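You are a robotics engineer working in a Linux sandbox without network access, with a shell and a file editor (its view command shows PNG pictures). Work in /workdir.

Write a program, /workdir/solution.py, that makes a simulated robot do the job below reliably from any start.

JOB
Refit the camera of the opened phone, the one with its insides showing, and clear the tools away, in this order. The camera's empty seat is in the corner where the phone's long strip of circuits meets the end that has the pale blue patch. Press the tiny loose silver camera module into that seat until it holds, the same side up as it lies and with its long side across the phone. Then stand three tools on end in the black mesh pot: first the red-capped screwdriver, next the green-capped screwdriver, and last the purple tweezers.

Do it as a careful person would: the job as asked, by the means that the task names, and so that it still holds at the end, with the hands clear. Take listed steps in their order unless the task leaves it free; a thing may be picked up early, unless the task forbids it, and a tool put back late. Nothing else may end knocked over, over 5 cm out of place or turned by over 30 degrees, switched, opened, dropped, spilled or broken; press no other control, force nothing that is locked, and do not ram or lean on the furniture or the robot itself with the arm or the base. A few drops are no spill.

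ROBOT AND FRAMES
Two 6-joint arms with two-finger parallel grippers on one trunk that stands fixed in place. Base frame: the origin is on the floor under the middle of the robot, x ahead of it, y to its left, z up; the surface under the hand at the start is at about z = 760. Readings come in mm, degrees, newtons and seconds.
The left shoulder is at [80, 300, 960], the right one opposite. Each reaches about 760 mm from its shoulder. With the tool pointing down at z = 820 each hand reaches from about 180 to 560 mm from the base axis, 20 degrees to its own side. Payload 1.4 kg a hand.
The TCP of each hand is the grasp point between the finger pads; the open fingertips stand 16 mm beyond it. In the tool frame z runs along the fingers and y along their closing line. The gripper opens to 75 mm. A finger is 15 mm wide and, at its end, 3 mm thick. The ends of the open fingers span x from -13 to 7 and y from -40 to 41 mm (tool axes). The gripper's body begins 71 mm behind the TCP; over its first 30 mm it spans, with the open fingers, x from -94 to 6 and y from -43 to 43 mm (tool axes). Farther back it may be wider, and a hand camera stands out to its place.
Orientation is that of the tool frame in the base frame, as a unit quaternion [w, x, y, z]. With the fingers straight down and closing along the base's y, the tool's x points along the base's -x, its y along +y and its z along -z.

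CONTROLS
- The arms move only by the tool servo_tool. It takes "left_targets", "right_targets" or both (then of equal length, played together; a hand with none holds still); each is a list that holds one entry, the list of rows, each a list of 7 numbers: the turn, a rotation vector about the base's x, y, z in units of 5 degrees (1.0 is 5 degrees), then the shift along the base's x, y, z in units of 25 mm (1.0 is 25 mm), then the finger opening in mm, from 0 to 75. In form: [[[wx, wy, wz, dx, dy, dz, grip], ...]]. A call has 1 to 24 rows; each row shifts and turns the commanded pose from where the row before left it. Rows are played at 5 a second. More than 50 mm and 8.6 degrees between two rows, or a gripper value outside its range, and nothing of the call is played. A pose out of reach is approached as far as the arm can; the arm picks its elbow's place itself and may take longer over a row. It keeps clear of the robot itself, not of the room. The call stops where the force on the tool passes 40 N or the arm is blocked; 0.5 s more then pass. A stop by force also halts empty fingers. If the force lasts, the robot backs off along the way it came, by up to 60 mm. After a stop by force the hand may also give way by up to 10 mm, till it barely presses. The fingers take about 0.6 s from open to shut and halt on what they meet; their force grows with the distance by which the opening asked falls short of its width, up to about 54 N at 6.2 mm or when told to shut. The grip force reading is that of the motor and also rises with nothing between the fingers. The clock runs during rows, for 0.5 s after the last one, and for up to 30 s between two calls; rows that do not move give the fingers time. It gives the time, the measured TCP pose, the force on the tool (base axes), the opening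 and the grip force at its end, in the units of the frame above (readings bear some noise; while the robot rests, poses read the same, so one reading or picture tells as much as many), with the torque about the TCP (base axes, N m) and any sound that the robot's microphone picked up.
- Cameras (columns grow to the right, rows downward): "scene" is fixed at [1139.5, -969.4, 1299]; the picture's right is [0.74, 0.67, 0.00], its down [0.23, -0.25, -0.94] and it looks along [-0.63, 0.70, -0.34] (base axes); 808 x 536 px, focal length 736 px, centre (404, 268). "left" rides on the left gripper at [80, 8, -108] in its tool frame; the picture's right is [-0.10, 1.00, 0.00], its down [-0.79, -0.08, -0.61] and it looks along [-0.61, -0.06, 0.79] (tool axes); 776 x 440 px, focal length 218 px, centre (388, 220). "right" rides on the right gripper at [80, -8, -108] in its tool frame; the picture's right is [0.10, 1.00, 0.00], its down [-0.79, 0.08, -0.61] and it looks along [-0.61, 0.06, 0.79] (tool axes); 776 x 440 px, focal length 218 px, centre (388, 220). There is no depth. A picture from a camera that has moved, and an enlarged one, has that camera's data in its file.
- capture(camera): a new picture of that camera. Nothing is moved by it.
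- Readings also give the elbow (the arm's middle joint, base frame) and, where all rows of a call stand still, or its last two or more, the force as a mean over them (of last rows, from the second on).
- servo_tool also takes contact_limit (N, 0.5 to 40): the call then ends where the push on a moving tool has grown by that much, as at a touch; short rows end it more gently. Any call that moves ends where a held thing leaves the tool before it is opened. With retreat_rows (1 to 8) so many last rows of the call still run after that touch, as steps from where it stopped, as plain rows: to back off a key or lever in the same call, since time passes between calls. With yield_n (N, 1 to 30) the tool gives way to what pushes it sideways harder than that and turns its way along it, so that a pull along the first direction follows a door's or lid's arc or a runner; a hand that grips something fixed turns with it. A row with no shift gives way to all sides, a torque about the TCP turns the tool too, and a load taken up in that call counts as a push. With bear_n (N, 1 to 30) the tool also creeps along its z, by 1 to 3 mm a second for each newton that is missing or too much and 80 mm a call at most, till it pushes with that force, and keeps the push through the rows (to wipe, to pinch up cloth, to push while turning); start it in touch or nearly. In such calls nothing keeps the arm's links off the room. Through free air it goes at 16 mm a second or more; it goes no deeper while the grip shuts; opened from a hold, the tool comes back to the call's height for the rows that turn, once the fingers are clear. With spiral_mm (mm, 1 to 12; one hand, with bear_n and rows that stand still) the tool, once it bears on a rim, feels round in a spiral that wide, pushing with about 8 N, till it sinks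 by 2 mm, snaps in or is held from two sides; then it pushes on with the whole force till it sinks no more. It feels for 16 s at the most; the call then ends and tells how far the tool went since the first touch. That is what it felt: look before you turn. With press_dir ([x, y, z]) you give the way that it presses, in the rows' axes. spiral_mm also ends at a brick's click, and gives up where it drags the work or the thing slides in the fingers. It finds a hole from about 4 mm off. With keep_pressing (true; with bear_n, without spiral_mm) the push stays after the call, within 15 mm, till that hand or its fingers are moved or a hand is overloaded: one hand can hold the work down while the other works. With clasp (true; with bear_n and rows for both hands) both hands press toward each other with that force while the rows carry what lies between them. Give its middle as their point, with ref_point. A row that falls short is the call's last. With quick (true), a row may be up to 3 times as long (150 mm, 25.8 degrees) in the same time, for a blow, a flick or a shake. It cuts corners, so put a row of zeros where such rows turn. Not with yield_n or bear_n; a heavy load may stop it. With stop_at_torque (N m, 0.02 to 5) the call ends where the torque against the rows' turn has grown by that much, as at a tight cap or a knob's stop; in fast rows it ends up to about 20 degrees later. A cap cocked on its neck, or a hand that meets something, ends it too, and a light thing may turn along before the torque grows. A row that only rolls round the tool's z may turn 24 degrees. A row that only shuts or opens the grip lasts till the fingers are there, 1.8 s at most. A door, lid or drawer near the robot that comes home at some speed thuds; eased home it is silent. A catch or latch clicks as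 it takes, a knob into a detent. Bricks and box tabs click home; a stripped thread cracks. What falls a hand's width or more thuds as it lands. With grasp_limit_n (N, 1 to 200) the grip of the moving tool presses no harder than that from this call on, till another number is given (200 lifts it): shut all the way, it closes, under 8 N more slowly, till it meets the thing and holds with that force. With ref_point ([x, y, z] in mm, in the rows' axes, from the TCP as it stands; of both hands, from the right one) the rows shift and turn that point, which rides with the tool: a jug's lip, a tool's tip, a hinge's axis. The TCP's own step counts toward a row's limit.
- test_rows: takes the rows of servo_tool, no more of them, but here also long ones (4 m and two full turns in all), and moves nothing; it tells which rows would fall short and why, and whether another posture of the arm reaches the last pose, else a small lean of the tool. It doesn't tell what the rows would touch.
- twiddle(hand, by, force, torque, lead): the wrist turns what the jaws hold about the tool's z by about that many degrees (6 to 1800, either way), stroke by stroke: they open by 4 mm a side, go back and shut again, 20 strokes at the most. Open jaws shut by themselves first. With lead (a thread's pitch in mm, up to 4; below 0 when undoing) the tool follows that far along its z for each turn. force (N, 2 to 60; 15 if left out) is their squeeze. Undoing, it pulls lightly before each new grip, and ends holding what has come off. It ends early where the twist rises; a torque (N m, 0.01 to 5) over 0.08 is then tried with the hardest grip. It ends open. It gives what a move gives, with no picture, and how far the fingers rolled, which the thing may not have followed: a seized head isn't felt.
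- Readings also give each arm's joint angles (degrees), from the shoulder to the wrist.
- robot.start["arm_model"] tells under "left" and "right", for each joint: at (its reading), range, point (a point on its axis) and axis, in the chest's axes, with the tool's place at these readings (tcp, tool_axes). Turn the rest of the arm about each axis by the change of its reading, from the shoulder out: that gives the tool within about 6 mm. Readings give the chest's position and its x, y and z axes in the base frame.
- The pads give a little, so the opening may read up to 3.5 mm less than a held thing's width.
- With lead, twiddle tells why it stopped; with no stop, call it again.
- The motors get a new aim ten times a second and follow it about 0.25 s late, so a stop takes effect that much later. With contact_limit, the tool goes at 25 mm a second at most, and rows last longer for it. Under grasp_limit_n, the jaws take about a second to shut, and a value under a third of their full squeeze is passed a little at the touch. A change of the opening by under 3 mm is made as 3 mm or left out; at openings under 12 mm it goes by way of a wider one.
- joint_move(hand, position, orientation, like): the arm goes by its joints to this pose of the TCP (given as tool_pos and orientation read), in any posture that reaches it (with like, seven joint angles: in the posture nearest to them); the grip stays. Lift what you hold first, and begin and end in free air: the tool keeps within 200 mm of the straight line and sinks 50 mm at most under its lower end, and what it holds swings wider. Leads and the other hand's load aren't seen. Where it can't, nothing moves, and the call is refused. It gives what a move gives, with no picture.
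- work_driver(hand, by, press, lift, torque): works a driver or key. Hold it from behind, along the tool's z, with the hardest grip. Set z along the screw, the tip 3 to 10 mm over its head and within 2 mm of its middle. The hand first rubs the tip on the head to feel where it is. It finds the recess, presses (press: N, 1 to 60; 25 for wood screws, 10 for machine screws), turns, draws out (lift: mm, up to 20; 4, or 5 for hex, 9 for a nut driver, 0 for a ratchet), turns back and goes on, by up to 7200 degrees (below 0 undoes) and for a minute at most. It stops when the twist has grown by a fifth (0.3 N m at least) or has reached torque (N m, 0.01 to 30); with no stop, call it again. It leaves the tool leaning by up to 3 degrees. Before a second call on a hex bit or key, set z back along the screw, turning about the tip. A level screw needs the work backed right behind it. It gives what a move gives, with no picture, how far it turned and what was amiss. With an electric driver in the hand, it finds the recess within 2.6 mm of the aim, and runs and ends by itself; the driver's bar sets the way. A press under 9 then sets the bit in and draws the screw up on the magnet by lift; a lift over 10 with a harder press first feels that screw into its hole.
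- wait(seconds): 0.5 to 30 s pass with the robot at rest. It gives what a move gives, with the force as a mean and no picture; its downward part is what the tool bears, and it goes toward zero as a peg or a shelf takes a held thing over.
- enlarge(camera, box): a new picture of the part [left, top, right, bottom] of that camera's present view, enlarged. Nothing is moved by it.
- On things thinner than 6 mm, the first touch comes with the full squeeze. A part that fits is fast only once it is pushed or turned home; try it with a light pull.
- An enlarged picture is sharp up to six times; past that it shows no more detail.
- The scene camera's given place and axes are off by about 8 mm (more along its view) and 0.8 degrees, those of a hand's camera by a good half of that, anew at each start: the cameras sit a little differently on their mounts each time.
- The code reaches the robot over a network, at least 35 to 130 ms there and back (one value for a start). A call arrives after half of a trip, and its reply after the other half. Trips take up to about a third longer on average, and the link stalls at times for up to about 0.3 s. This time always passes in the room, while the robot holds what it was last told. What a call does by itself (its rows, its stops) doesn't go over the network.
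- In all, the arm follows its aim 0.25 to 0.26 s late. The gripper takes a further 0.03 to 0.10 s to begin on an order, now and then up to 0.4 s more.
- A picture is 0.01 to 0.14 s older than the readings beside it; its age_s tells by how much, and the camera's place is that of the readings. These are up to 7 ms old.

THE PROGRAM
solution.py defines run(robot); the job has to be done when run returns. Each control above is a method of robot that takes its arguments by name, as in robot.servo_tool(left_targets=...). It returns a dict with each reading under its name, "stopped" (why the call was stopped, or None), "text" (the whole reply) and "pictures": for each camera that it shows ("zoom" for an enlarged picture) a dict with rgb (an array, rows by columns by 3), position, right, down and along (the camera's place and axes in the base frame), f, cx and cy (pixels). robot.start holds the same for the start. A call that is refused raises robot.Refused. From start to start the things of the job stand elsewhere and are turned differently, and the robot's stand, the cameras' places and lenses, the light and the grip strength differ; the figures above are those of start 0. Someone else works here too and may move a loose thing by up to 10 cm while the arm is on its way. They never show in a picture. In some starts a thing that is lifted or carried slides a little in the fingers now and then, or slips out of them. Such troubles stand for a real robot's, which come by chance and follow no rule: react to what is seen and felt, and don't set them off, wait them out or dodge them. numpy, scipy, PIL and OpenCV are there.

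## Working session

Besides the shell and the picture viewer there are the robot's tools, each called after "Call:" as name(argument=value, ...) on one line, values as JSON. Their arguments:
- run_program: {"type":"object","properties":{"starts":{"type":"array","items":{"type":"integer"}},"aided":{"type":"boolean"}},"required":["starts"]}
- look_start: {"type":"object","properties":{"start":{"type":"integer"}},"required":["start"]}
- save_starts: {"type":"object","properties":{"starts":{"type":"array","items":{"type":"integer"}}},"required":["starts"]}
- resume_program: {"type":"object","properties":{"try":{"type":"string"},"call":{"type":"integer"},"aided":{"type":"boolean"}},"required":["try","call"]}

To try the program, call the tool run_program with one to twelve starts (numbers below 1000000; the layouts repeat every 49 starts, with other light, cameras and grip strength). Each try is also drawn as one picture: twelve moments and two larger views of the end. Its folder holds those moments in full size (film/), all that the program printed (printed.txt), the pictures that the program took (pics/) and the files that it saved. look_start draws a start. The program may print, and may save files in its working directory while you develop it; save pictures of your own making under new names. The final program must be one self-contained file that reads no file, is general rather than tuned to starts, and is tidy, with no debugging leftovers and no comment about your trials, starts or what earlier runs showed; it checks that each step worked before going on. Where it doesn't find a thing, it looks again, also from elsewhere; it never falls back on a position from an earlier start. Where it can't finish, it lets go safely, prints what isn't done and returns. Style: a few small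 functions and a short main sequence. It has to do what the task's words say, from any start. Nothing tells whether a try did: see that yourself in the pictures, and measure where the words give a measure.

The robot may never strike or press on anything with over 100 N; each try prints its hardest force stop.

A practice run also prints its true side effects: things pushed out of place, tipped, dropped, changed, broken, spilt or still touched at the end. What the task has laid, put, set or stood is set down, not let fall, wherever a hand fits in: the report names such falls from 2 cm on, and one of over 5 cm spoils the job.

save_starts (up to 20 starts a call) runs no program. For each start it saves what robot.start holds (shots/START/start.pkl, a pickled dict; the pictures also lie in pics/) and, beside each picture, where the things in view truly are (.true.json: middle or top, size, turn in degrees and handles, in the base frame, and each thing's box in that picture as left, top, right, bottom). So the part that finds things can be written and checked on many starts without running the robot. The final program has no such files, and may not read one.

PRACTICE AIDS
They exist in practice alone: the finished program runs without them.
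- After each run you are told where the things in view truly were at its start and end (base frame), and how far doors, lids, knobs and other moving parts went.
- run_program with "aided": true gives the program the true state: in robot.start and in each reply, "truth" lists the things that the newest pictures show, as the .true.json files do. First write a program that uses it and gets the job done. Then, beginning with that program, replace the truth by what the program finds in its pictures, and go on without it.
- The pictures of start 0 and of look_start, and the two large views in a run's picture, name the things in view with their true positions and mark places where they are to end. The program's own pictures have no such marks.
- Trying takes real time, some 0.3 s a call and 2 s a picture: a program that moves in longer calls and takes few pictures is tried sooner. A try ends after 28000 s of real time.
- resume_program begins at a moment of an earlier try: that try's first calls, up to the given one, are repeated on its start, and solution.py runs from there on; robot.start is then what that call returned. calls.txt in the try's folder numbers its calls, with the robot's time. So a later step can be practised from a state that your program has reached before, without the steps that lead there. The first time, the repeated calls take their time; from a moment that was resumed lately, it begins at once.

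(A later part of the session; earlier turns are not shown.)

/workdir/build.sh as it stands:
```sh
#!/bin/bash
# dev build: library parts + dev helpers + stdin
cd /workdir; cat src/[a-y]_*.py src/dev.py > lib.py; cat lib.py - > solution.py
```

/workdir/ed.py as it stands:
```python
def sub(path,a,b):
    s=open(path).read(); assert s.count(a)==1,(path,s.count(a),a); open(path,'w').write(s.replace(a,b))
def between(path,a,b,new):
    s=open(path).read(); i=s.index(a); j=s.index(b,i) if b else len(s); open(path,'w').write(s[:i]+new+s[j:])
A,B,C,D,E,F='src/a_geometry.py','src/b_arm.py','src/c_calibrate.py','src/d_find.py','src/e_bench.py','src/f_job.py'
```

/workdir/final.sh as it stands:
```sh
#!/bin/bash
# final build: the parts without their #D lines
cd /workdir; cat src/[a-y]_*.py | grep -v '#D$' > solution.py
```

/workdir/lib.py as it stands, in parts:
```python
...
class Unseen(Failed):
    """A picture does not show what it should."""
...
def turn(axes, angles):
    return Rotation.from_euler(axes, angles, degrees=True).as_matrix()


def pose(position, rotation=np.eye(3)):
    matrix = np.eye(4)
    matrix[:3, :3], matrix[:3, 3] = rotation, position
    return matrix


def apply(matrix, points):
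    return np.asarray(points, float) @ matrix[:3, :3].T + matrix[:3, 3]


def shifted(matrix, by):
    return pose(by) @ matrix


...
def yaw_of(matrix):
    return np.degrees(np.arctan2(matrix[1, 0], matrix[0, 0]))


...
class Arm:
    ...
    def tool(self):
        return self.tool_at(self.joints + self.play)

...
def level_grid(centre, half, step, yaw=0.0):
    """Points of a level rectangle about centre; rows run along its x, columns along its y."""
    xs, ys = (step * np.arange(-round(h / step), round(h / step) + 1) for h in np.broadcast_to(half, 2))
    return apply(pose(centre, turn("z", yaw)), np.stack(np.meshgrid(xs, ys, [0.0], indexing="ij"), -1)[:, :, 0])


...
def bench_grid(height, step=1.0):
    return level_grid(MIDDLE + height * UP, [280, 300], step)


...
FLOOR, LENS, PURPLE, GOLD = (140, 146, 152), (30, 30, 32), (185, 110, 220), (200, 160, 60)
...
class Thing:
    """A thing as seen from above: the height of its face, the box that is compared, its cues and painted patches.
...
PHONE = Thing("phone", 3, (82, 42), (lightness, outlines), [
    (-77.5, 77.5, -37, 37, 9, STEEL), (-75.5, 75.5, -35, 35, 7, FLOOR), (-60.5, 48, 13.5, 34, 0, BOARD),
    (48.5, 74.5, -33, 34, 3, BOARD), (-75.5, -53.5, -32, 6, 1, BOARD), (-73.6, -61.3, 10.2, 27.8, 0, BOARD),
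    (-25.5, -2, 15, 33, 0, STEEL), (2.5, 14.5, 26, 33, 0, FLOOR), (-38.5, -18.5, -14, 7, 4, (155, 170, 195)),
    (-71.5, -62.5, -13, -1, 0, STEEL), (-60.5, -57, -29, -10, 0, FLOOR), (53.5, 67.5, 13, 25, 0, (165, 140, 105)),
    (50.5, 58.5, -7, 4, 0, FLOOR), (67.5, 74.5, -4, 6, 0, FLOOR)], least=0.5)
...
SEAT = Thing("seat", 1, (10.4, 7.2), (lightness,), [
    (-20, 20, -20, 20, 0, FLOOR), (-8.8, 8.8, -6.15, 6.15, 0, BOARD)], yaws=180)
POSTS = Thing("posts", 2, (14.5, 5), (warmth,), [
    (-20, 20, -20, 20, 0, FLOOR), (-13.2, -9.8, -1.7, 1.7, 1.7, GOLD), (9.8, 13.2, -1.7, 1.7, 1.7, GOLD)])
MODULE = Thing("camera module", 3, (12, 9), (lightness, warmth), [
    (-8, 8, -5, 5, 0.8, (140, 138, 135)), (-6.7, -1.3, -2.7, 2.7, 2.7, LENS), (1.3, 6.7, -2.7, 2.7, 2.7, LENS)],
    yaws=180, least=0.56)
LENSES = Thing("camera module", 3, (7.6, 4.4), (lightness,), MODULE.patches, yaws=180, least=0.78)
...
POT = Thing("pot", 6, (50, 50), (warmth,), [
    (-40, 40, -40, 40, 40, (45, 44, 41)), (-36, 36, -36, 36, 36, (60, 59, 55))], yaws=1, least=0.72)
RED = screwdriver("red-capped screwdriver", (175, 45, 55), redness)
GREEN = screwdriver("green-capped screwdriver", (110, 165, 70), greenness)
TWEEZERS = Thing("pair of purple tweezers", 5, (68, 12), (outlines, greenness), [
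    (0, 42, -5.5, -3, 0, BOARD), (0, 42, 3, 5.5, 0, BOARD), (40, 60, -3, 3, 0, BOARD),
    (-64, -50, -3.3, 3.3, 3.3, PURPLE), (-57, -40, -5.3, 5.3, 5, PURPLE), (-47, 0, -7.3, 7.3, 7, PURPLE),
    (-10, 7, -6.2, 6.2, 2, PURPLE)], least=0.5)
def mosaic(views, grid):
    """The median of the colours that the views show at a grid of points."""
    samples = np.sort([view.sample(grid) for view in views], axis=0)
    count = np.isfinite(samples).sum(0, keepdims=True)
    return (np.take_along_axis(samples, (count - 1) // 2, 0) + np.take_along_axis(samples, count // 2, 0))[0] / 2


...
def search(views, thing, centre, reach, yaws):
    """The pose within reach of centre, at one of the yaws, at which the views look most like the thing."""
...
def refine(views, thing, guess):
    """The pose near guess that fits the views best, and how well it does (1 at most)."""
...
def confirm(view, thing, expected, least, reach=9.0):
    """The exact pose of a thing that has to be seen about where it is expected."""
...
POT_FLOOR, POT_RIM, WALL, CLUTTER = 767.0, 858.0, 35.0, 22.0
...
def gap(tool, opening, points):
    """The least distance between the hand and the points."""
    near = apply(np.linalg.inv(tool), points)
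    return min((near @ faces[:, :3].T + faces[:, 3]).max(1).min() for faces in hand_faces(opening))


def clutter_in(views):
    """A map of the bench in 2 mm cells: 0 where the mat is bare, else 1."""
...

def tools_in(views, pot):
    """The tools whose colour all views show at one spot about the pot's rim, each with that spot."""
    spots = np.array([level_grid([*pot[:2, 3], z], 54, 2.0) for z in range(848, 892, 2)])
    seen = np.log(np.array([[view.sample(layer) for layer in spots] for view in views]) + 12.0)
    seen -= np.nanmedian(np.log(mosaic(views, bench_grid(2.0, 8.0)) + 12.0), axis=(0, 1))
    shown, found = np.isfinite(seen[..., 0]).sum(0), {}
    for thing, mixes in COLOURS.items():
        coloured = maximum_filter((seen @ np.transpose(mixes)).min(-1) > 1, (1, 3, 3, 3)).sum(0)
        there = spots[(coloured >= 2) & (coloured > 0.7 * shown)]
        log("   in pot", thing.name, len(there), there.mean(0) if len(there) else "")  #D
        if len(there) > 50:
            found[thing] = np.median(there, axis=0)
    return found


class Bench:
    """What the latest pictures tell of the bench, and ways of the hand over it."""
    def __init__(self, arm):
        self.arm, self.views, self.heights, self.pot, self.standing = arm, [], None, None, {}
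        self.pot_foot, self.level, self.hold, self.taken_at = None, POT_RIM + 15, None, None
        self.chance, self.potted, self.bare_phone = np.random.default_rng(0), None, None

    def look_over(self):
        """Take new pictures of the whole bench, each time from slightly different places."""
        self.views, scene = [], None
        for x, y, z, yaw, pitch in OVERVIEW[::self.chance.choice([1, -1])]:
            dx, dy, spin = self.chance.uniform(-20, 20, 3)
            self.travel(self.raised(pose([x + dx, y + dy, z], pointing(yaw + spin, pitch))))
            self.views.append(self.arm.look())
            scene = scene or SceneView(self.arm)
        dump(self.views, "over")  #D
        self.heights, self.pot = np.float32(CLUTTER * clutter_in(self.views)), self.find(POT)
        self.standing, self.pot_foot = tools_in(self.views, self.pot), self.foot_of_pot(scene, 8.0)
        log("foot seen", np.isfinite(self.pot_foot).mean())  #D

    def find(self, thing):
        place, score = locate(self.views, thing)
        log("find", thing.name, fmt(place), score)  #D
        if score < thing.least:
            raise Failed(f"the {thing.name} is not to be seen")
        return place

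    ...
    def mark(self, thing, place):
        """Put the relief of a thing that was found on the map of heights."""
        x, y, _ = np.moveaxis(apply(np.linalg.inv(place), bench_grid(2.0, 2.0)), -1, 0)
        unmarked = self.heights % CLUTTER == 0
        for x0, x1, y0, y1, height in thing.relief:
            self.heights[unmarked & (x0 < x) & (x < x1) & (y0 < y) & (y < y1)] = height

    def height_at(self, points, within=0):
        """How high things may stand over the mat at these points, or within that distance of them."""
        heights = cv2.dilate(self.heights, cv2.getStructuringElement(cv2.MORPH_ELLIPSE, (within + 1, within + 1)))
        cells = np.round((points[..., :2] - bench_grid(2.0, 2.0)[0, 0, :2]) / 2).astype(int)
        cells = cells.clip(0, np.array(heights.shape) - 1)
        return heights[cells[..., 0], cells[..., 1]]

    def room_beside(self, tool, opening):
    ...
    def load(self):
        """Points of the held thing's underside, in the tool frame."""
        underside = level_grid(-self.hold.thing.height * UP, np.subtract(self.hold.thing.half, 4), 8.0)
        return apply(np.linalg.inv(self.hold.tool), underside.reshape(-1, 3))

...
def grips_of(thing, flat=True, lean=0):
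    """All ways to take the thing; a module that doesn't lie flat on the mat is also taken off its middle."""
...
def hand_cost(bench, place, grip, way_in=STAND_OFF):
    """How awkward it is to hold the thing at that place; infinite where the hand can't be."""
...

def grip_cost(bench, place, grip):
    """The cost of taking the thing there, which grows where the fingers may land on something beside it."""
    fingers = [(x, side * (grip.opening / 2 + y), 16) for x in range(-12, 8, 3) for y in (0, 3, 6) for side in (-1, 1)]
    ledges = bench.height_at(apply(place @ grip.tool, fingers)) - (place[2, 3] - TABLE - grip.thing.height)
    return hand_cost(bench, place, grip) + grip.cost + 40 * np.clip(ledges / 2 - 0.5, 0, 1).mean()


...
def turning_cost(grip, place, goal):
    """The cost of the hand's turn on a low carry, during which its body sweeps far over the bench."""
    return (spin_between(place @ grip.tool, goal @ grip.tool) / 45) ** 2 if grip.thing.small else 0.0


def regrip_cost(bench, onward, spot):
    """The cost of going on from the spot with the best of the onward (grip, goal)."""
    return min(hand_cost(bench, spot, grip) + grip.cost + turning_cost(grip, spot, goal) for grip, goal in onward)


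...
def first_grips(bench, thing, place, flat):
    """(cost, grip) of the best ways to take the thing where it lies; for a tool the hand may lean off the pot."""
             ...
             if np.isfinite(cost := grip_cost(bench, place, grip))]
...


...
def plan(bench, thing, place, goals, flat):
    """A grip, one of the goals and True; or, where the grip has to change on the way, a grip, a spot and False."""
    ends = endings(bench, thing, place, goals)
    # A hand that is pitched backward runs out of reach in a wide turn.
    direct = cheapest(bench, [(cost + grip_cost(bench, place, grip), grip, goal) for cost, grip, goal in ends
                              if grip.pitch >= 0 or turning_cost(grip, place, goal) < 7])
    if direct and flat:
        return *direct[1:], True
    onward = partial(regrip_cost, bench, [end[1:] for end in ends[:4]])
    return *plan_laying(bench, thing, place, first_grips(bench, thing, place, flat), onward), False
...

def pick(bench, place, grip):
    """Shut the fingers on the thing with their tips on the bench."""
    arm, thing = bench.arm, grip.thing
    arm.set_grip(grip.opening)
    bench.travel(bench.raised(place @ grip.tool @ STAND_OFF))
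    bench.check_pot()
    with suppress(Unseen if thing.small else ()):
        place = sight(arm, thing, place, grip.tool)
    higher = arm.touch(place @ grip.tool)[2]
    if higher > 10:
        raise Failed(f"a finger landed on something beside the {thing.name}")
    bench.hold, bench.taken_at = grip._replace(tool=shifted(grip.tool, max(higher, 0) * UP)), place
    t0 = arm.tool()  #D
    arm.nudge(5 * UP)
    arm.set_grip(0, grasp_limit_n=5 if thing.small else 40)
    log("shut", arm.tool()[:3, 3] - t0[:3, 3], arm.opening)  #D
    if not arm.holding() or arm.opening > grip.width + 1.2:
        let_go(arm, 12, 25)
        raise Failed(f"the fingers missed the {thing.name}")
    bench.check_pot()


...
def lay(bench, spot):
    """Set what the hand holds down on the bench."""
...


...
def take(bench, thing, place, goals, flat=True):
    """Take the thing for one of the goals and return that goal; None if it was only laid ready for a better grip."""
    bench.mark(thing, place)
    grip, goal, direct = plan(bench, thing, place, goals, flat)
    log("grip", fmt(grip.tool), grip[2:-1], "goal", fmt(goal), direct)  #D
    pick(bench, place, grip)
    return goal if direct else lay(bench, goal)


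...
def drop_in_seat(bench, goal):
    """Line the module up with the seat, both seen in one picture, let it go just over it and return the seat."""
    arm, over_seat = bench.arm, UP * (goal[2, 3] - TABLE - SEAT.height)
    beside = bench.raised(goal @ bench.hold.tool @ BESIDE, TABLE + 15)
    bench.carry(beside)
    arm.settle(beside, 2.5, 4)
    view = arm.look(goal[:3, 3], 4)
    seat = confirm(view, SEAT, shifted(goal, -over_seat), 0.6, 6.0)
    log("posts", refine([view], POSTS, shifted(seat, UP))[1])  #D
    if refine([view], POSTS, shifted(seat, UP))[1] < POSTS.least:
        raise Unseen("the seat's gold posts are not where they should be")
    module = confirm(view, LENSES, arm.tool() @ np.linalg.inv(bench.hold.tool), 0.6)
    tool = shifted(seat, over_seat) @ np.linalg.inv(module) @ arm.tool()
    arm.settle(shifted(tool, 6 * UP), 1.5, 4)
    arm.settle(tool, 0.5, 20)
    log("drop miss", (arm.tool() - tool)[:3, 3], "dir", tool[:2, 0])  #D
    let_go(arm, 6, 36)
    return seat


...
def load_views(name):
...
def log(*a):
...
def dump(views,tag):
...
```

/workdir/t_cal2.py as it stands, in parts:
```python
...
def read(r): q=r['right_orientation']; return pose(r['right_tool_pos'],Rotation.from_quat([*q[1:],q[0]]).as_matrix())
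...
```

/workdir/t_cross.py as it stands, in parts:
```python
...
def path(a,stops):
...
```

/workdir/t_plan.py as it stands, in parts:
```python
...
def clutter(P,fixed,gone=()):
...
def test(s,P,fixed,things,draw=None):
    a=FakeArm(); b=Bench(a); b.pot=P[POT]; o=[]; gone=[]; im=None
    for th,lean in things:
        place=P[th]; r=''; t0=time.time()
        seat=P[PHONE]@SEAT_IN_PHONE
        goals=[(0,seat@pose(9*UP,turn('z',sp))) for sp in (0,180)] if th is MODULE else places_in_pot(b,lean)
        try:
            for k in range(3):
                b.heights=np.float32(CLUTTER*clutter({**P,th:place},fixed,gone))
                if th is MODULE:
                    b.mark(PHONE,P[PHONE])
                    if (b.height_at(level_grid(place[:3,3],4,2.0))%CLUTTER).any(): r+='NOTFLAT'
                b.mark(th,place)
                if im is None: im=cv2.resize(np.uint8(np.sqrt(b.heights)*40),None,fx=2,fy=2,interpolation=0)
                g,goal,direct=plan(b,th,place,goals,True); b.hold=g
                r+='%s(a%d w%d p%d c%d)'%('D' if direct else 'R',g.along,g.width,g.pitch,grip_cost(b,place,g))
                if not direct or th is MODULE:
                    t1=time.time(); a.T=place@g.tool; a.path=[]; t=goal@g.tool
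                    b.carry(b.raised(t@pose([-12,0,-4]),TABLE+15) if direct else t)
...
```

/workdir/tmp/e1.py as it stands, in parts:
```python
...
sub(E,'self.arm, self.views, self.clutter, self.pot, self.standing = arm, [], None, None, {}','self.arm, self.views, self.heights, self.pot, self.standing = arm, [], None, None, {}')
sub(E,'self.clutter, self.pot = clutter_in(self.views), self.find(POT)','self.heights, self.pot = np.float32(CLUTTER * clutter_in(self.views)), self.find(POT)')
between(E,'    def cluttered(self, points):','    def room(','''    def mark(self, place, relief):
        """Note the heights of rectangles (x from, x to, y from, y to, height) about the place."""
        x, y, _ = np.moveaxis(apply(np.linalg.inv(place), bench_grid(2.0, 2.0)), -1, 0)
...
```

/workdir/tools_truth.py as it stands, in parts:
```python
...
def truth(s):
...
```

View /workdir/tmp/a.png

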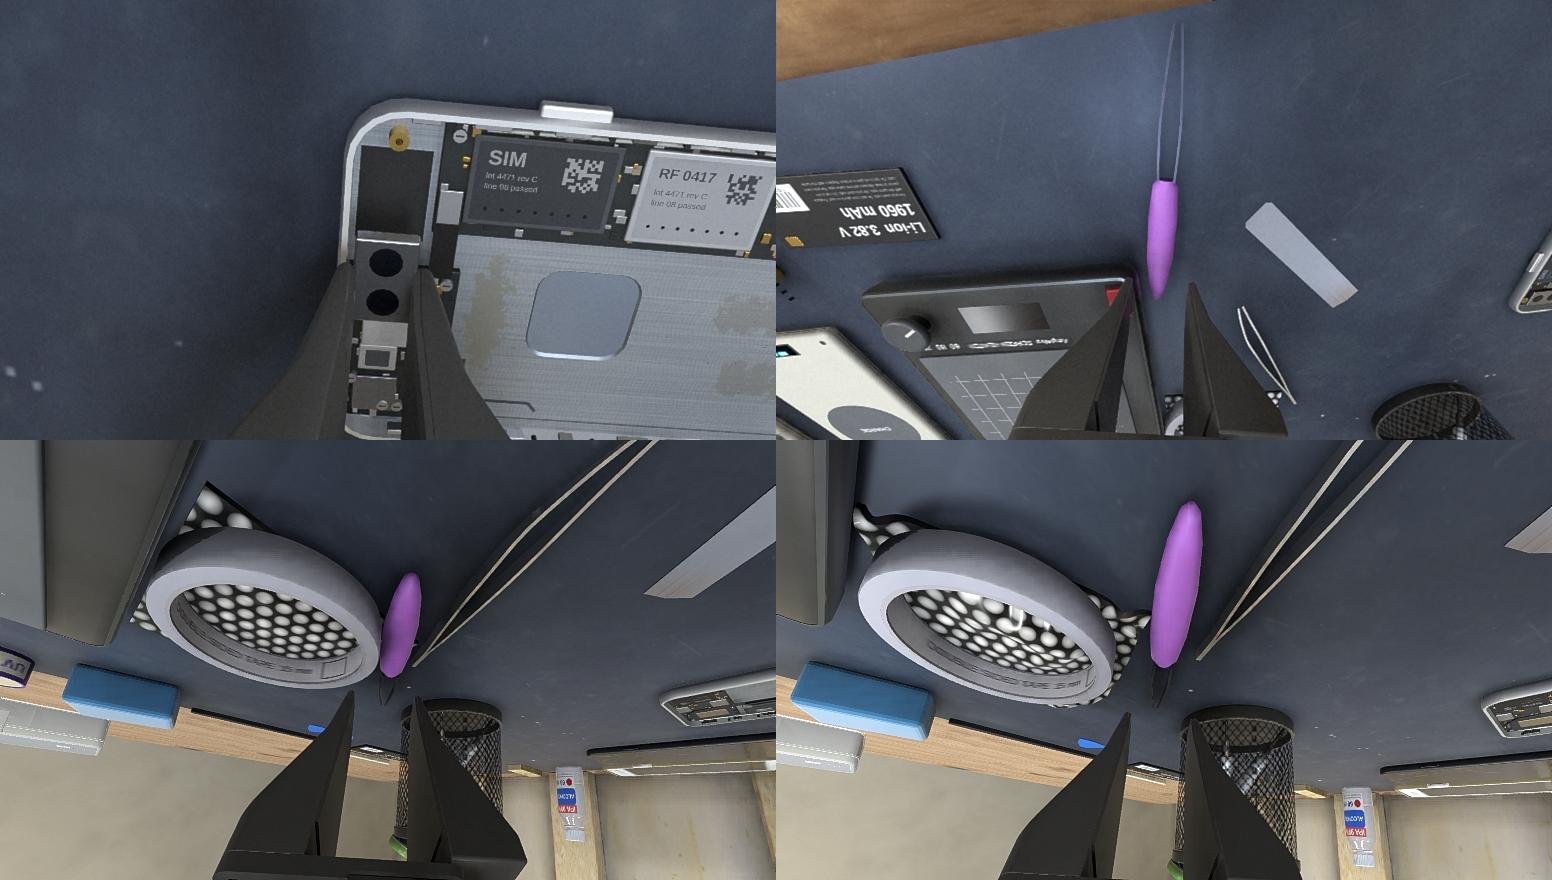

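```bash
cd /workdir && cat > t_roll.py <<'E'
from lib import *
import glob,re,os
def roll_gap(place,grip,dx,dy):
    pts=np.array([[516+dx+r*np.cos(a),-370+dy+r*np.sin(a),777] for a in np.arange(0,6.283,0.04) for r in (45,42,39,36,33)])
    return gap(place@grip.tool,grip.opening,pts)
from tools_truth import truth
rows=[]
for lg in sorted(glob.glob('runs/066*/log.txt')+glob.glob('runs/03[12]*/log.txt')):
    L=open(lg).read().split('\n'); d=os.path.dirname(lg); s=int(d.split('start')[1])
    i=next((i for i,l in enumerate(L) if 'find pair' in l),None)
    if i is None: continue
    j=max(k for k in range(i) if 'over' in L[k] and 'dump' in L[k])
    T=truth(s%49); m=T['camera module']['centre']; dx,dy=m[0]-440,m[1]+170
    if np.hypot(T['purple tweezers']['centre'][0]-503-dx,T['purple tweezers']['centre'][1]+313-dy)>5: continue
    g=re.search(r'yaw (\S+) \((\S+), (\S+),',L[i+1])
    if not g: continue
    place=pose([503+dx,-313+dy,765],turn('z',39))
    G=[x for x in grips_of(TWEEZERS) if x.along==int(g[2]) and x.pitch==int(g[3]) and abs(abs(yaw_of(x.tool))-abs(float(g[1])))<20]
    print(d[5:],g[1],g[2],g[3],round(roll_gap(place,G[0],dx,dy),1))
    rows.append(('%s/v%03d_over.pkl'%(d,int(L[j].split()[2])),dx,dy))
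pickle.dump(rows,open('tmp/rolls.pkl','wb'))
place=pose([503,-313,765],turn('z',39))
for lean in (0,-15,15):
  for al in (-30,-5,22):
    print(lean,al,[ (g.pitch,round(roll_gap(place,g,0,0))) for g in grips_of(TWEEZERS,True,lean) if g.along==al])
E
python t_roll.py
```

```text
066_start374 180.0 22 36 0.8
066_start375 180.0 22 30 2.0
066_start376 180.0 22 36 0.8
066_start377 180.0 -5 36 -3.6
066_start378 180.0 22 30 2.0
066_start380 180.0 22 36 0.8
066_start381 180.0 22 10 3.7
066_start382 180.0 22 36 0.8
066_start384 180.0 22 36 0.8
0 -30 [(0, -4), (10, -4), (20, -4), (30, -4), (36, -4), (42, -3), (0, -4), (10, -4), (20, -3), (30, -3), (36, -3), (42, -4)]
0 -5 [(0, -4), (10, -4), (20, -4), (30, -4), (36, -4), (42, -4), (0, -4), (10, -4), (20, -4), (30, -4), (36, -4), (42, -4)]
0 22 [(0, 5), (10, 4), (20, 3), (30, 2), (36, 1), (42, -1), (0, -2), (10, 0), (20, 1), (30, 3), (36, 4), (42, 5)]
-15 -30 [(0, -3), (10, -3), (20, -2), (30, -2), (36, -2), (42, -2), (0, -4), (10, -4), (20, -3), (30, -3), (36, -3), (42, -3)]
-15 -5 [(0, -3), (10, -2), (20, -2), (30, -2), (36, -2), (42, -2), (0, -4), (10, -4), (20, -4), (30, -4), (36, -4), (42, -4)]
-15 22 [(0, 7), (10, 7), (20, 7), (30, 8), (36, 6), (42, 6), (0, -4), (10, -3), (20, -1), (30, 0), (36, 2), (42, 3)]
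15 -30 [(0, -4), (10, -3), (20, -4), (30, -4), (36, -4), (42, -4), (0, -3), (10, -3), (20, -3), (30, -3), (36, -3), (42, -3)]
15 -5 [(0, -4), (10, -4), (20, -4), (30, -4), (36, -4), (42, -4), (0, -3), (10, -3), (20, -3), (30, -3), (36, -2), (42, -2)]
15 22 [(0, 3), (10, 2), (20, 0), (30, 0), (36, -1), (42, -3), (0, 3), (10, 4), (20, 5), (30, 6), (36, 6), (42, 7)]
```

```bash
cd /workdir && cat > t_roll2.py <<'E'
from lib import *
rows=pickle.load(open('tmp/rolls.pkl','rb'))
rows=[r for r in rows if '377' in r[0] or '375' in r[0] or '381' in r[0]]+[('runs/066_start371/v059_over.pkl',0,0),('runs/065_start366/v002_over.pkl',0,0)]
import glob
top=[];bot=[];mid=[]
for f,dx,dy in rows:
    if '371' in f: f=[x for x in sorted(glob.glob('runs/066_start371/*over.pkl'))][-4]
    arm,V,D=load_views(f); arm.grip=75; arm.opening=75; b=Bench(arm); b.views=V; c=clutter_in(V); b.heights=np.float32(CLUTTER*c); b.pot=b.find(POT); p=b.find(TWEEZERS); b.mark(TWEEZERS,p)
    g=apply(p,level_grid([0,0,0],(90,70),0.5))
    top.append(np.uint8(np.nan_to_num(mosaic(V,g))))
    h=b.height_at(g); b.heights=np.float32(cv2.morphologyEx(c,cv2.MORPH_OPEN,cv2.getStructuringElement(cv2.MORPH_ELLIPSE,(15,15)))); k=b.height_at(g)
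    bot.append(np.uint8(np.dstack([k*255*(h>1),np.sqrt(h)*40,np.sqrt(h)*40])))
    b.heights=np.float32(CLUTTER*c); b.mark(TWEEZERS,p)
    print(f,[(x.along,x.pitch,round(c_)) for c_,x in first_grips(b,TWEEZERS,p,True)[:7]])
cv2.imwrite('tmp/a.png',np.vstack([np.hstack(top),np.hstack(bot)])[...,::-1])
E
python t_roll2.py
```

```text
runs/066_start375/v035_over.pkl [(22, 30, 9), (22, 36, 11), (22, 42, 22), (-5, 20, 24), (-5, 36, 28), (-5, 30, 30), (-30, 30, 36)]
runs/066_start377/v035_over.pkl [(22, 42, 22), (-5, 36, 25), (-5, 30, 31), (-30, 30, 38), (-30, 36, 39), (-5, 42, 39), (22, 36, 40)]
runs/066_start381/v030_over.pkl [(22, 20, 5), (22, 10, 5), (22, 30, 9), (22, 36, 9), (-5, 10, 22), (-5, 0, 22), (22, 42, 23)]
runs/066_start371/v079_over.pkl [(-5, 0, 1), (22, 0, 2), (22, 10, 3), (-5, 10, 4), (-30, 0, 4), (-5, 20, 6), (22, 20, 6)]
runs/065_start366/v002_over.pkl [(-30, 10, 19), (-5, 10, 20), (-5, 20, 20), (-30, 20, 21), (22, 20, 21), (22, 30, 22), (-30, 30, 22)]
```

View /workdir/tmp/a.png

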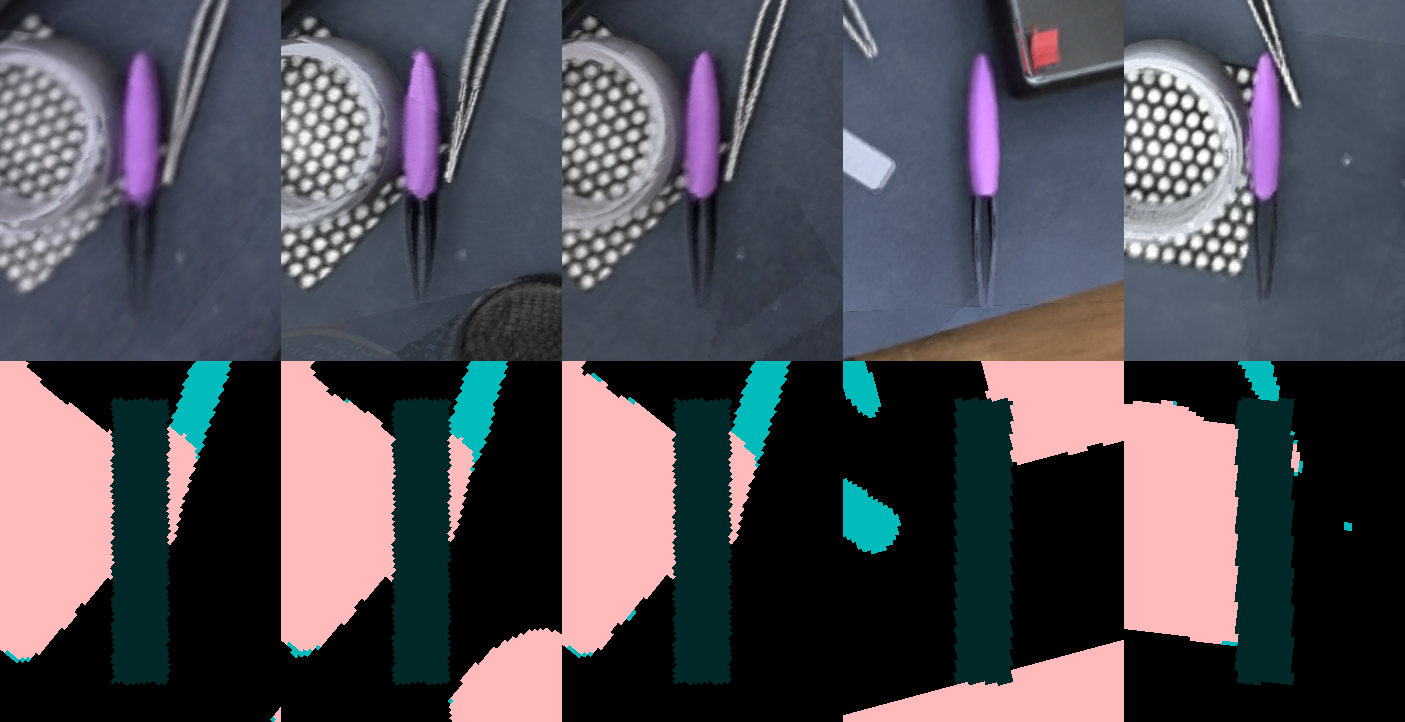

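```bash
cd /workdir && python - <<'E'
from ed import *
between(D,'POSTS = Thing(','MODULE = Thing("camera module", 3, (12, 9)','''POST = Thing("post", 2, (4, 4), (warmth,), [(-9, 9, -9, 9, 0, FLOOR), (-1.7, 1.7, -1.7, 1.7, 1.7, GOLD)])
''')
between(F,'    log("posts"','    module = confirm(view, LENSES, arm.tool()','''    log("posts", [refine([view], POST, seat @ pose([along, 0, 1]))[1] for along in (-11.5, 11.5)])  #D
    if all(refine([view], POST, seat @ pose([along, 0, 1]))[1] < POST.least for along in (-11.5, 11.5)):
        raise Unseen("the seat's gold posts are not where they should be")
''')
sub(E,'''    def height_at(self, points, within=0):
        """How high things may stand over the mat at these points, or within that distance of them."""
        heights = cv2.dilate(self.heights, cv2.getStructuringElement(cv2.MORPH_ELLIPSE, (within + 1, within + 1)))
        cells = np.round((points[..., :2] - bench_grid(2.0, 2.0)[0, 0, :2]) / 2).astype(int)
        cells = cells.clip(0, np.array(heights.shape) - 1)
        return heights[cells[..., 0], cells[..., 1]]
''','''    def height_at(self, points, within=0):
        """How high things may stand over the mat at these points, or within that distance of them."""
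        return on_map(cv2.dilate(self.heights, disc(within)), points)
''')
sub(E,'''def tools_in(views, pot):''','''def disc(radius):
    return cv2.getStructuringElement(cv2.MORPH_ELLIPSE, (radius + 1, radius + 1))


def on_map(values, points):
    cells = np.round((points[..., :2] - bench_grid(2.0, 2.0)[0, 0, :2]) / 2).astype(int)
    cells = cells.clip(0, np.array(values.shape) - 1)
    return values[cells[..., 0], cells[..., 1]]


def tools_in(views, pot):''')
sub(E,'''        self.heights, self.pot = np.float32(CLUTTER * clutter_in(self.views)), self.find(POT)
''','''        clutter, self.pot = clutter_in(self.views), self.find(POT)
        self.heights, self.bulky = np.float32(CLUTTER * clutter), cv2.dilate(cv2.erode(clutter, disc(20)), disc(24))
''')
sub(E,'''        self.arm, self.views, self.heights, self.pot, self.standing = arm, [], None, None, {}
''','''        self.arm, self.views, self.heights, self.bulky, self.pot, self.standing = arm, [], None, None, None, {}
''')
sub(E,"self.chance, self.potted, self.bare_phone = np.random.default_rng(0), None, None","self.chance, self.potted, self.bare_phone, self.misses = np.random.default_rng(0), None, None, 0")
sub(E,'''def grip_cost(bench, place, grip):''','''def crowding(bench, place, grip):
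    """How much of the fingers would come down on something bulky, and so perhaps high, beside a tool."""
    blades = [(x, side * (grip.opening / 2 + y), 16) for x in range(-24, 8, 3) for y in (0, 4, 8) for side in (-1, 1)]
    return 0.0 if grip.thing.small else on_map(bench.bulky, apply(place @ grip.tool, blades)).mean()


def grip_cost(bench, place, grip):''')
sub(E,'''    return hand_cost(bench, place, grip) + grip.cost + 40 * np.clip(ledges / 2 - 0.5, 0, 1).mean()
''','''    landing = 40 * np.clip(ledges / 2 - 0.5, 0, 1).mean() + 60 * crowding(bench, place, grip)
    return hand_cost(bench, place, grip) + grip.cost + landing
''')
sub(E,"    if direct and flat:\n","    if direct and flat and crowding(bench, place, direct[1]) < 0.05:\n")
sub(F,'''    grip, goal, direct = plan(bench, thing, place, goals, flat)
''','''    grip, goal, direct = plan(bench, thing, place, goals, flat and bench.misses < 2)
''')
sub(F,'''    pick(bench, place, grip)
    return goal if direct else lay(bench, goal)
''','''    bench.misses += 1
    pick(bench, place, grip)
    bench.misses = 0
    return goal if direct else lay(bench, goal)
''')
E
./build.sh </dev/null; ./final.sh; awk 'length>120' solution.py
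cat > t_seat3.py <<'E'
from lib import *
import warnings; warnings.simplefilter('ignore')
S=pickle.load(open('tmp/seats.pkl','rb'))
a,V,D=load_views('runs/066_start371/v012_confirm.pkl'); p=pose([450.71,-161.14,761],turn('z',92.1)); S.append(('runs/066_start371/v012_confirm.pkl',confirm(V[0],SEAT,p,0.6,6.0),0,0))
t=[];fl=[]
rng=np.random.default_rng(0)
sc=lambda v,p:max(refine([v],POST,p@pose([x,0,1]))[1] for x in (-11.5,11.5))
for f,p,s,s0 in S:
    arm,V,D=load_views(f); v=V[0]; t.append(sc(v,p))
    for k in range(6):
        a=rng.uniform(0,6.28); e=shifted(p,rng.uniform(12,25)*np.array([np.cos(a),np.sin(a),0]))
        pl,ss=refine([v],SEAT,search([v],SEAT,e[:3,3],6,[yaw_of(e)]))
        if ss>0.55 and np.linalg.norm((pl-p)[:3,3])>4 and np.linalg.norm((pl-e)[:3,3])<9: fl.append((ss,sc(v,pl)))
print(np.sort(t)[:12],np.median(t),t[-1]); fl=np.array(fl); print(len(fl)); print(np.sort(fl[:,1]))
E
cat > t_crowd.py <<'E'
from lib import *
import glob,re,os
for lg in sorted(glob.glob('runs/066*/log.txt')+glob.glob('runs/032*/log.txt')):
    L=open(lg).read().split('\n'); d=os.path.dirname(lg); o=[]
    for i,l in enumerate(L):
        m=re.search(r'find (red|green|pair).*\[(.*)\] yaw (\S+)',l); g=m and re.search(r'yaw (\S+) \((\S+), (\S+),.* (True|False)$',L[i+1])
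        if not g: continue
        j=max(k for k in range(i) if 'over' in L[k] and 'dump' in L[k])
        arm,V,D=load_views('%s/v%03d_over.pkl'%(d,int(L[j].split()[2]))); b=Bench(arm); c=clutter_in(V); b.bulky=cv2.dilate(cv2.erode(c,disc(20)),disc(24))
        th={'red':RED,'green':GREEN,'pair':TWEEZERS}[m[1]]; place=pose([float(x) for x in m[2].split()],turn('z',float(m[3])))
        G=[x for x in grips_of(th) if x.along==int(g[2]) and x.pitch==int(g[3]) and abs(abs(yaw_of(x.tool))-abs(float(g[1])))<20]
        if G: o.append('%s%s%d:%.2f'%(m[1][0],g[4][0],int(g[2]),crowding(b,place,G[0])))
    print(d[5:],*o[:9],flush=True)
E
(python t_seat3.py > tmp/p0.txt 2>&1 & python t_crowd.py > tmp/p1.txt 2>&1; wait); cat tmp/p0.txt tmp/p1.txt
```

```text
[0.82 0.82 0.84 0.87 0.87 0.87 0.88 0.88 0.88 0.88 0.88 0.88] 0.9007043565794332 0.891040203684751
38
[0.   0.   0.   0.   0.   0.   0.   0.   0.   0.   0.   0.   0.   0.   0.   0.   0.   0.   0.02 0.04 0.15 0.19 0.2  0.26 0.28 0.31 0.31 0.32 0.37 0.39 0.48 0.49 0.5  0.5  0.86 0.86 0.88 0.89]
032_start248 rT-30:0.00 gT-30:0.00 pT-30:0.00
032_start267 rT-30:0.00 gT-30:0.00 pT-30:0.00
032_start290 rT-30:0.00 gT-30:0.00 pT-30:0.00 pT-30:0.00
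032_start294
032_start295 rT-30:0.00 gT-30:0.00 pT-30:0.00
032_start296 rT-30:0.00 gT-30:0.00 pT-30:0.00
032_start299 rT-30:0.00 gT-30:0.00 pT-30:0.00
032_start300 rT-30:0.00 gT-30:0.00 pT-30:0.00
032_start301 rT-30:0.00 gT-30:0.00 pT-30:0.00 pT-30:0.14
032_start302 rT-30:0.00 gT-30:0.00 pT-30:0.00
032_start303 rT-30:0.00 gT-30:0.00 pT-30:0.00 pT-30:0.00
032_start305 rT-30:0.00 gT-30:0.00 pT-30:0.00 pT-30:0.64
066_start371 rT-30:0.00 rT-30:0.00 gT-30:0.00 pT-30:0.00 pT-30:0.27 pT-30:0.29 pT-30:0.32 pT-30:0.29 pT-30:0.29
066_start374 rF22:0.00 rT-30:0.00 gT-30:0.00 pF22:0.08 pT-30:0.00
066_start375 rT-30:0.00 gT-30:0.00 pF22:0.11 pT-30:0.21
066_start376 rF22:0.00 rT-30:0.00 gT-30:0.00 gT-30:0.00 pF22:0.05 pT-30:0.00
066_start377 rF22:0.00 rT-30:0.00 gT-30:0.00 pF-5:0.68 pF22:0.18 pT-30:0.00
066_start378 rT-30:0.00 gT-30:0.00 pF22:0.05 pT-30:0.00
066_start379 rT-30:0.00 gT-30:0.00 pF-30:0.00 pT-30:0.00
066_start380 rF22:0.00 rT-30:0.00 gT-30:0.00 pF22:0.08 pT-30:0.47
066_start381 rT-30:0.00 gT-30:0.00 pF22:0.12 pT-30:0.00
066_start382 rF22:0.00 rT-30:0.00 gT-30:0.00 pF22:0.03 pT-30:0.00
066_start383 rT-30:0.00 gT-30:0.00 pT-30:0.00
066_start384 rT-30:0.00 gT-30:0.00 pF22:0.05 pT-30:0.00
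```

```bash
cd /workdir && cat > t_crowd2.py <<'E'
from lib import *
import glob,re,os
top=[];bot=[]
for d in ('runs/032_start301','runs/032_start305','runs/066_start375','runs/066_start380'):
    L=open(d+'/log.txt').read().split('\n')
    i=max(i for i,l in enumerate(L) if 'find pair' in l); m=re.search(r'\[(.*)\] yaw (\S+)',L[i])
    j=max(k for k in range(i) if 'over' in L[k] and 'dump' in L[k])
    arm,V,D=load_views('%s/v%03d_over.pkl'%(d,int(L[j].split()[2]))); c=clutter_in(V); k=cv2.dilate(cv2.erode(c,disc(20)),disc(24))
    p=pose([float(x) for x in m[1].split()],turn('z',float(m[2])))
    g=apply(p,level_grid([0,0,0],(100,90),0.5))
    top.append(np.uint8(np.nan_to_num(mosaic(V,g)))); bot.append(np.uint8(np.dstack([on_map(k,g)*255,on_map(c,g)*200,on_map(c,g)*200])))
cv2.imwrite('tmp/a.png',np.vstack([np.hstack(top),np.hstack(bot)])[...,::-1])
E
python t_crowd2.py
```

```text
(no output)
```

View /workdir/tmp/a.png

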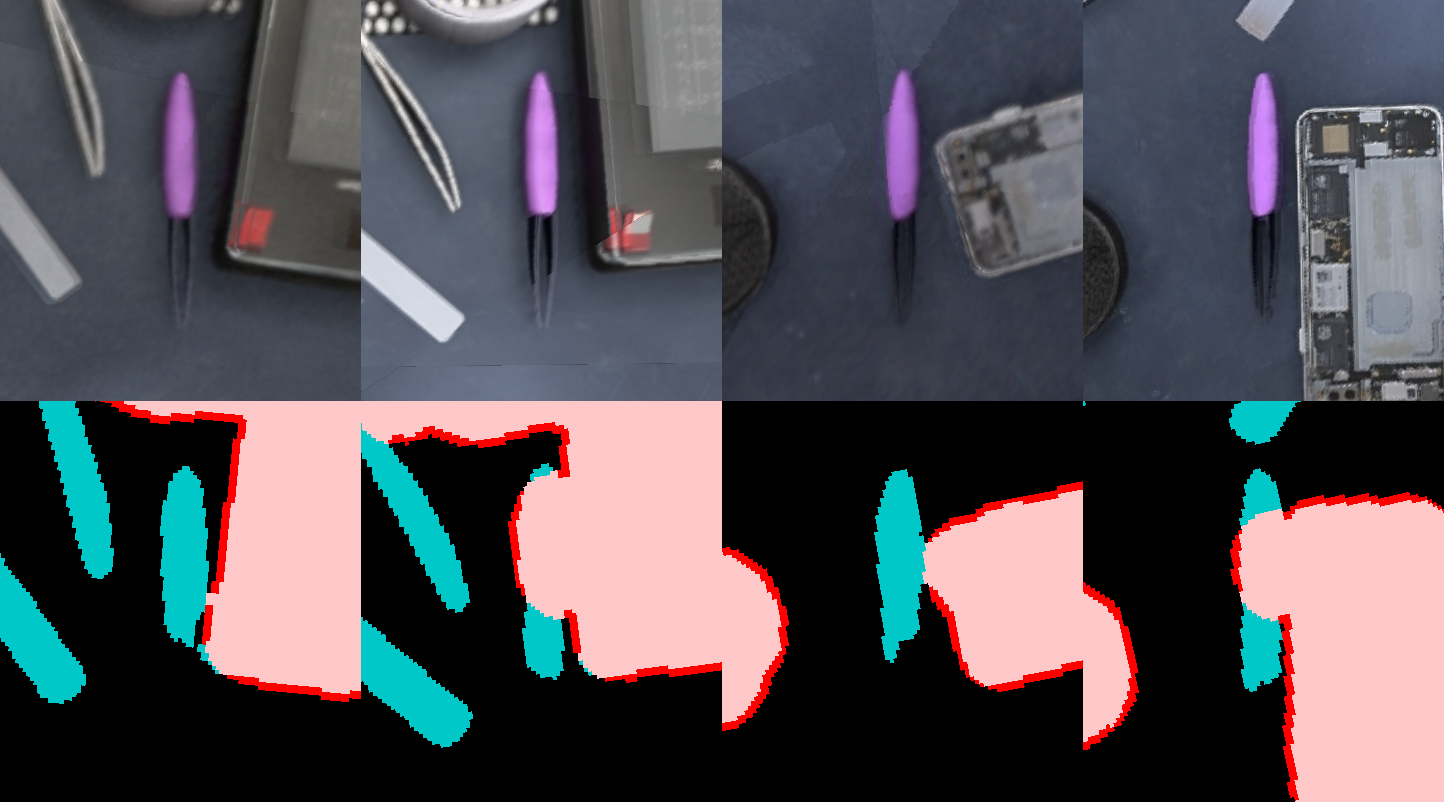

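```bash
cd /workdir && python - <<'E'
from ed import *
sub(E,'''    return min(hand_cost(bench, spot, grip) + grip.cost + turning_cost(grip, spot, goal) for grip, goal in onward)
''','''    return min(hand_cost(bench, spot, grip) + grip.cost + 200 * crowding(bench, spot, grip)
               + turning_cost(grip, spot, goal) for grip, goal in onward)
''')
sub('t_plan.py',"                if th is MODULE:\n                    b.mark(PHONE","                b.bulky=cv2.dilate(cv2.erode(clutter({**P,th:place},fixed,gone),disc(20)),disc(24))\n                if th is MODULE:\n                    b.mark(PHONE")
E
./build.sh </dev/null; ./final.sh; (python t_plan.py "range(0,49,2)" > tmp/p0.txt 2>&1 & python t_plan.py "range(1,49,2)" > tmp/p1.txt 2>&1; wait); cat tmp/p0.txt tmp/p1.txt | sort -n | awk -F'|' '{split($1,a," "); print a[1],$2,"|",$3,"|",$4}' | sed 's/L[0-9/]*s[-0-9]*//g; s/ w[0-9]*//g' | cut -c1-170
```

```text
0  R(a22 p0 c0)D(a-30 p0 c0)  |  D(a-30 p0 c6) UP49  |  D(a-30 p0 c7) UP45
1  R(a22 p0 c0)D(a-30 p0 c3)  |  D(a-30 p0 c10) UP49  |  R(a22 p36 c25)D(a-30 p0 c0)
2  R(a22 p0 c0)D(a-30 p10 c2)  |  D(a-30 p0 c0)  |  R(a22 p36 c18)D(a-30 p0 c0)
3  D(a-30 p10 c2)  |  D(a-30 p10 c3)  |  R(a22 p36 c21)D(a-30 p0 c0) UP54
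4  R(a22 p0 c0)D(a-30 p0 c0)  |  D(a-30 p0 c4)  |  D(a-30 p0 c8)
5  D(a-30 p10 c8)  |  D(a-30 p0 c0)  |  R(a22 p36 c18)D(a-30 p0 c0)
6  D(a-30 p10 c2)  |  D(a-30 p0 c0) UP49  |  R(a-30 p36 c22)D(a-30 p0 c0)
7  D(a-30 p10 c7)  |  D(a-30 p0 c4)  |  D(a-30 p0 c0)
8  D(a-30 p0 c0)  |  D(a-30 p0 c0) UP50  |  R(a22 p36 c18)D(a-30 p0 c0)
9  D(a-30 p0 c0)  |  D(a-30 p0 c0)  |  R(a22 p10 c17)D(a-30 p0 c0)
10  R(a22 p0 c0)D(a-30 p0 c0)  |  D(a-30 p0 c0)  |  D(a-30 p0 c7)
11  D(a-30 p10 c5)  |  D(a-30 p0 c0)  |  D(a-30 p0 c14)
12  D(a-30 p10 c13)  |  D(a-30 p0 c0)  |  R(a22 p30 c16)D(a-30 p0 c0)
13  D(a-30 p10 c3)  |  D(a-30 p0 c0)  |  R(a-5 p0 c0)D(a-30 p0 c0)
14  D(a-30 p10 c13)  |  D(a-30 p0 c0) UP49  |  R(a22 p36 c18)D(a-30 p0 c0)
15  D(a-30 p10 c2)  |  D(a-30 p0 c0)  |  R(a22 p36 c20)D(a-30 p0 c0)
16  D(a-30 p0 c0)  |  D(a-30 p0 c0)  |  R(a22 p20 c16)D(a-30 p0 c0)
17  D(a-30 p0 c0)  |  D(a-30 p0 c0)  |  R(a22 p36 c18)D(a-30 p0 c0)
18  D(a-30 p0 c6)  |  D(a-30 p0 c0)  |  R(a22 p30 c16)D(a-30 p0 c0)
19  D(a-30 p0 c9)  |  D(a-30 p0 c0)  |  R(a22 p30 c16)D(a-30 p0 c0)
20  D(a-30 p10 c14)  |  D(a-30 p10 c13)  |  D(a-30 p0 c6)
21  D(a-30 p0 c0)  |  D(a-30 p0 c0)  |  R(a-30 p20 c5)D(a-30 p0 c0)
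22  D(a-30 p0 c0)  |  D(a-30 p0 c0)  |  R(a22 p30 c16)D(a-30 p0 c0)
23  R(a22 p0 c0)D(a-30 p0 c1)  |  D(a-30 p0 c7)  |  R(a22 p36 c27)D(a-30 p0 c0)
24  D(a-30 p0 c1)  |  D(a-30 p0 c0)  |  R(a22 p30 c16)D(a-30 p0 c0)
25  D(a-30 p0 c0)  |  D(a-30 p0 c0)  |  R(a22 p30 c16)D(a-30 p0 c0)
26  D(a-30 p0 c0)  |  D(a-30 p0 c0)  |  R(a22 p30 c16)D(a-30 p0 c0)
27  D(a-30 p0 c0)  |  D(a-30 p0 c0)  |  R(a22 p30 c16)D(a-30 p0 c0)
28  D(a-30 p10 c14)  |  D(a-30 p0 c0)  |  D(a-30 p0 c0)
29  D(a-30 p0 c0)  |  D(a-30 p0 c0)  |  R(a22 p30 c16)D(a-30 p0 c0)
30  D(a-30 p10 c14)  |  D(a-30 p0 c0)  |  R(a22 p36 c18)D(a-30 p0 c0)
31  R(a22 p0 c0)D(a-30 p0 c0)  |  D(a-30 p0 c0)  |  R(a22 p36 c18)D(a-30 p0 c0)
32  D(a-30 p10 c12)  |  D(a-30 p0 c0) UP49  |  R(a22 p30 c16)D(a-30 p0 c0)
33  R(a22 p0 c0)D(a-30 p0 c0)  |  D(a-30 p0 c0) UP50  |  R(a22 p36 c19)D(a-30 p0 c0)
34  D(a-30 p10 c13)  |  D(a-30 p0 c10)  |  R(a22 p42 c29)D(a-30 p0 c0)
35  D(a-30 p10 c3)  |  D(a-30 p0 c0) UP49  |  R(a22 p30 c16)D(a-30 p0 c0)
36  D(a-30 p0 c0)  |  D(a-30 p0 c0) UP49  |  R(a-30 p30 c7)D(a-30 p0 c0)
37  R(a22 p0 c0)D(a-30 p0 c1)  |  D(a-30 p0 c0)  |  R(a22 p36 c18)D(a-30 p0 c0)
38  D(a-30 p0 c0)  |  D(a-30 p0 c0)  |  R(a22 p30 c16)D(a-30 p0 c0)
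39  R(a22 p0 c0)D(a-30 p0 c1)  |  D(a-30 p0 c3)  |  R(a22 p36 c22)D(a-30 p0 c0)
40  D(a-30 p10 c4)  |  D(a-30 p0 c1)  |  D(a-30 p0 c2)
41  D(a-30 p10 c12)  |  D(a-30 p0 c5) UP49  |  R(a22 p36 c28)D(a-30 p0 c0)
42  D(a-30 p10 c2)  |  D(a-30 p0 c0)  |  R(a22 p36 c18)D(a-30 p0 c0)
43  D(a-30 p10 c4)  |  D(a-30 p0 c0)  |  R(a22 p36 c18)D(a-30 p0 c0)
44  R(a22 p0 c0)D(a-30 p0 c0)  |  D(a-30 p0 c0)  |  R(a22 p30 c16)D(a-30 p0 c0)
45  D(a-30 p0 c6)  |  D(a-30 p0 c0)  |  R(a22 p30 c16)D(a-30 p0 c0)
46  D(a-30 p0 c5)  |  D(a-30 p0 c0)  |  R(a22 p0 c16)D(a-30 p0 c0)
47  D(a-30 p0 c0)  |  D(a-30 p0 c0)  |  D(a-30 p0 c2)
48  D(a-30 p0 c2)  |  D(a-30 p0 c0)  |  D(a-30 p0 c0)
```

```bash
cd /workdir && ./final.sh && rm -rf tmp/src_v15 && cp -r src tmp/src_v15 && cp solution.py tmp/final_v15.py && awk 'length>120' solution.py; grep -c "log(\|dump(" solution.py; python -m pyflakes solution.py 2>&1 | head; wc -l solution.py
```

```text
3
python3.13: No module named pyflakes
1208 solution.py
```

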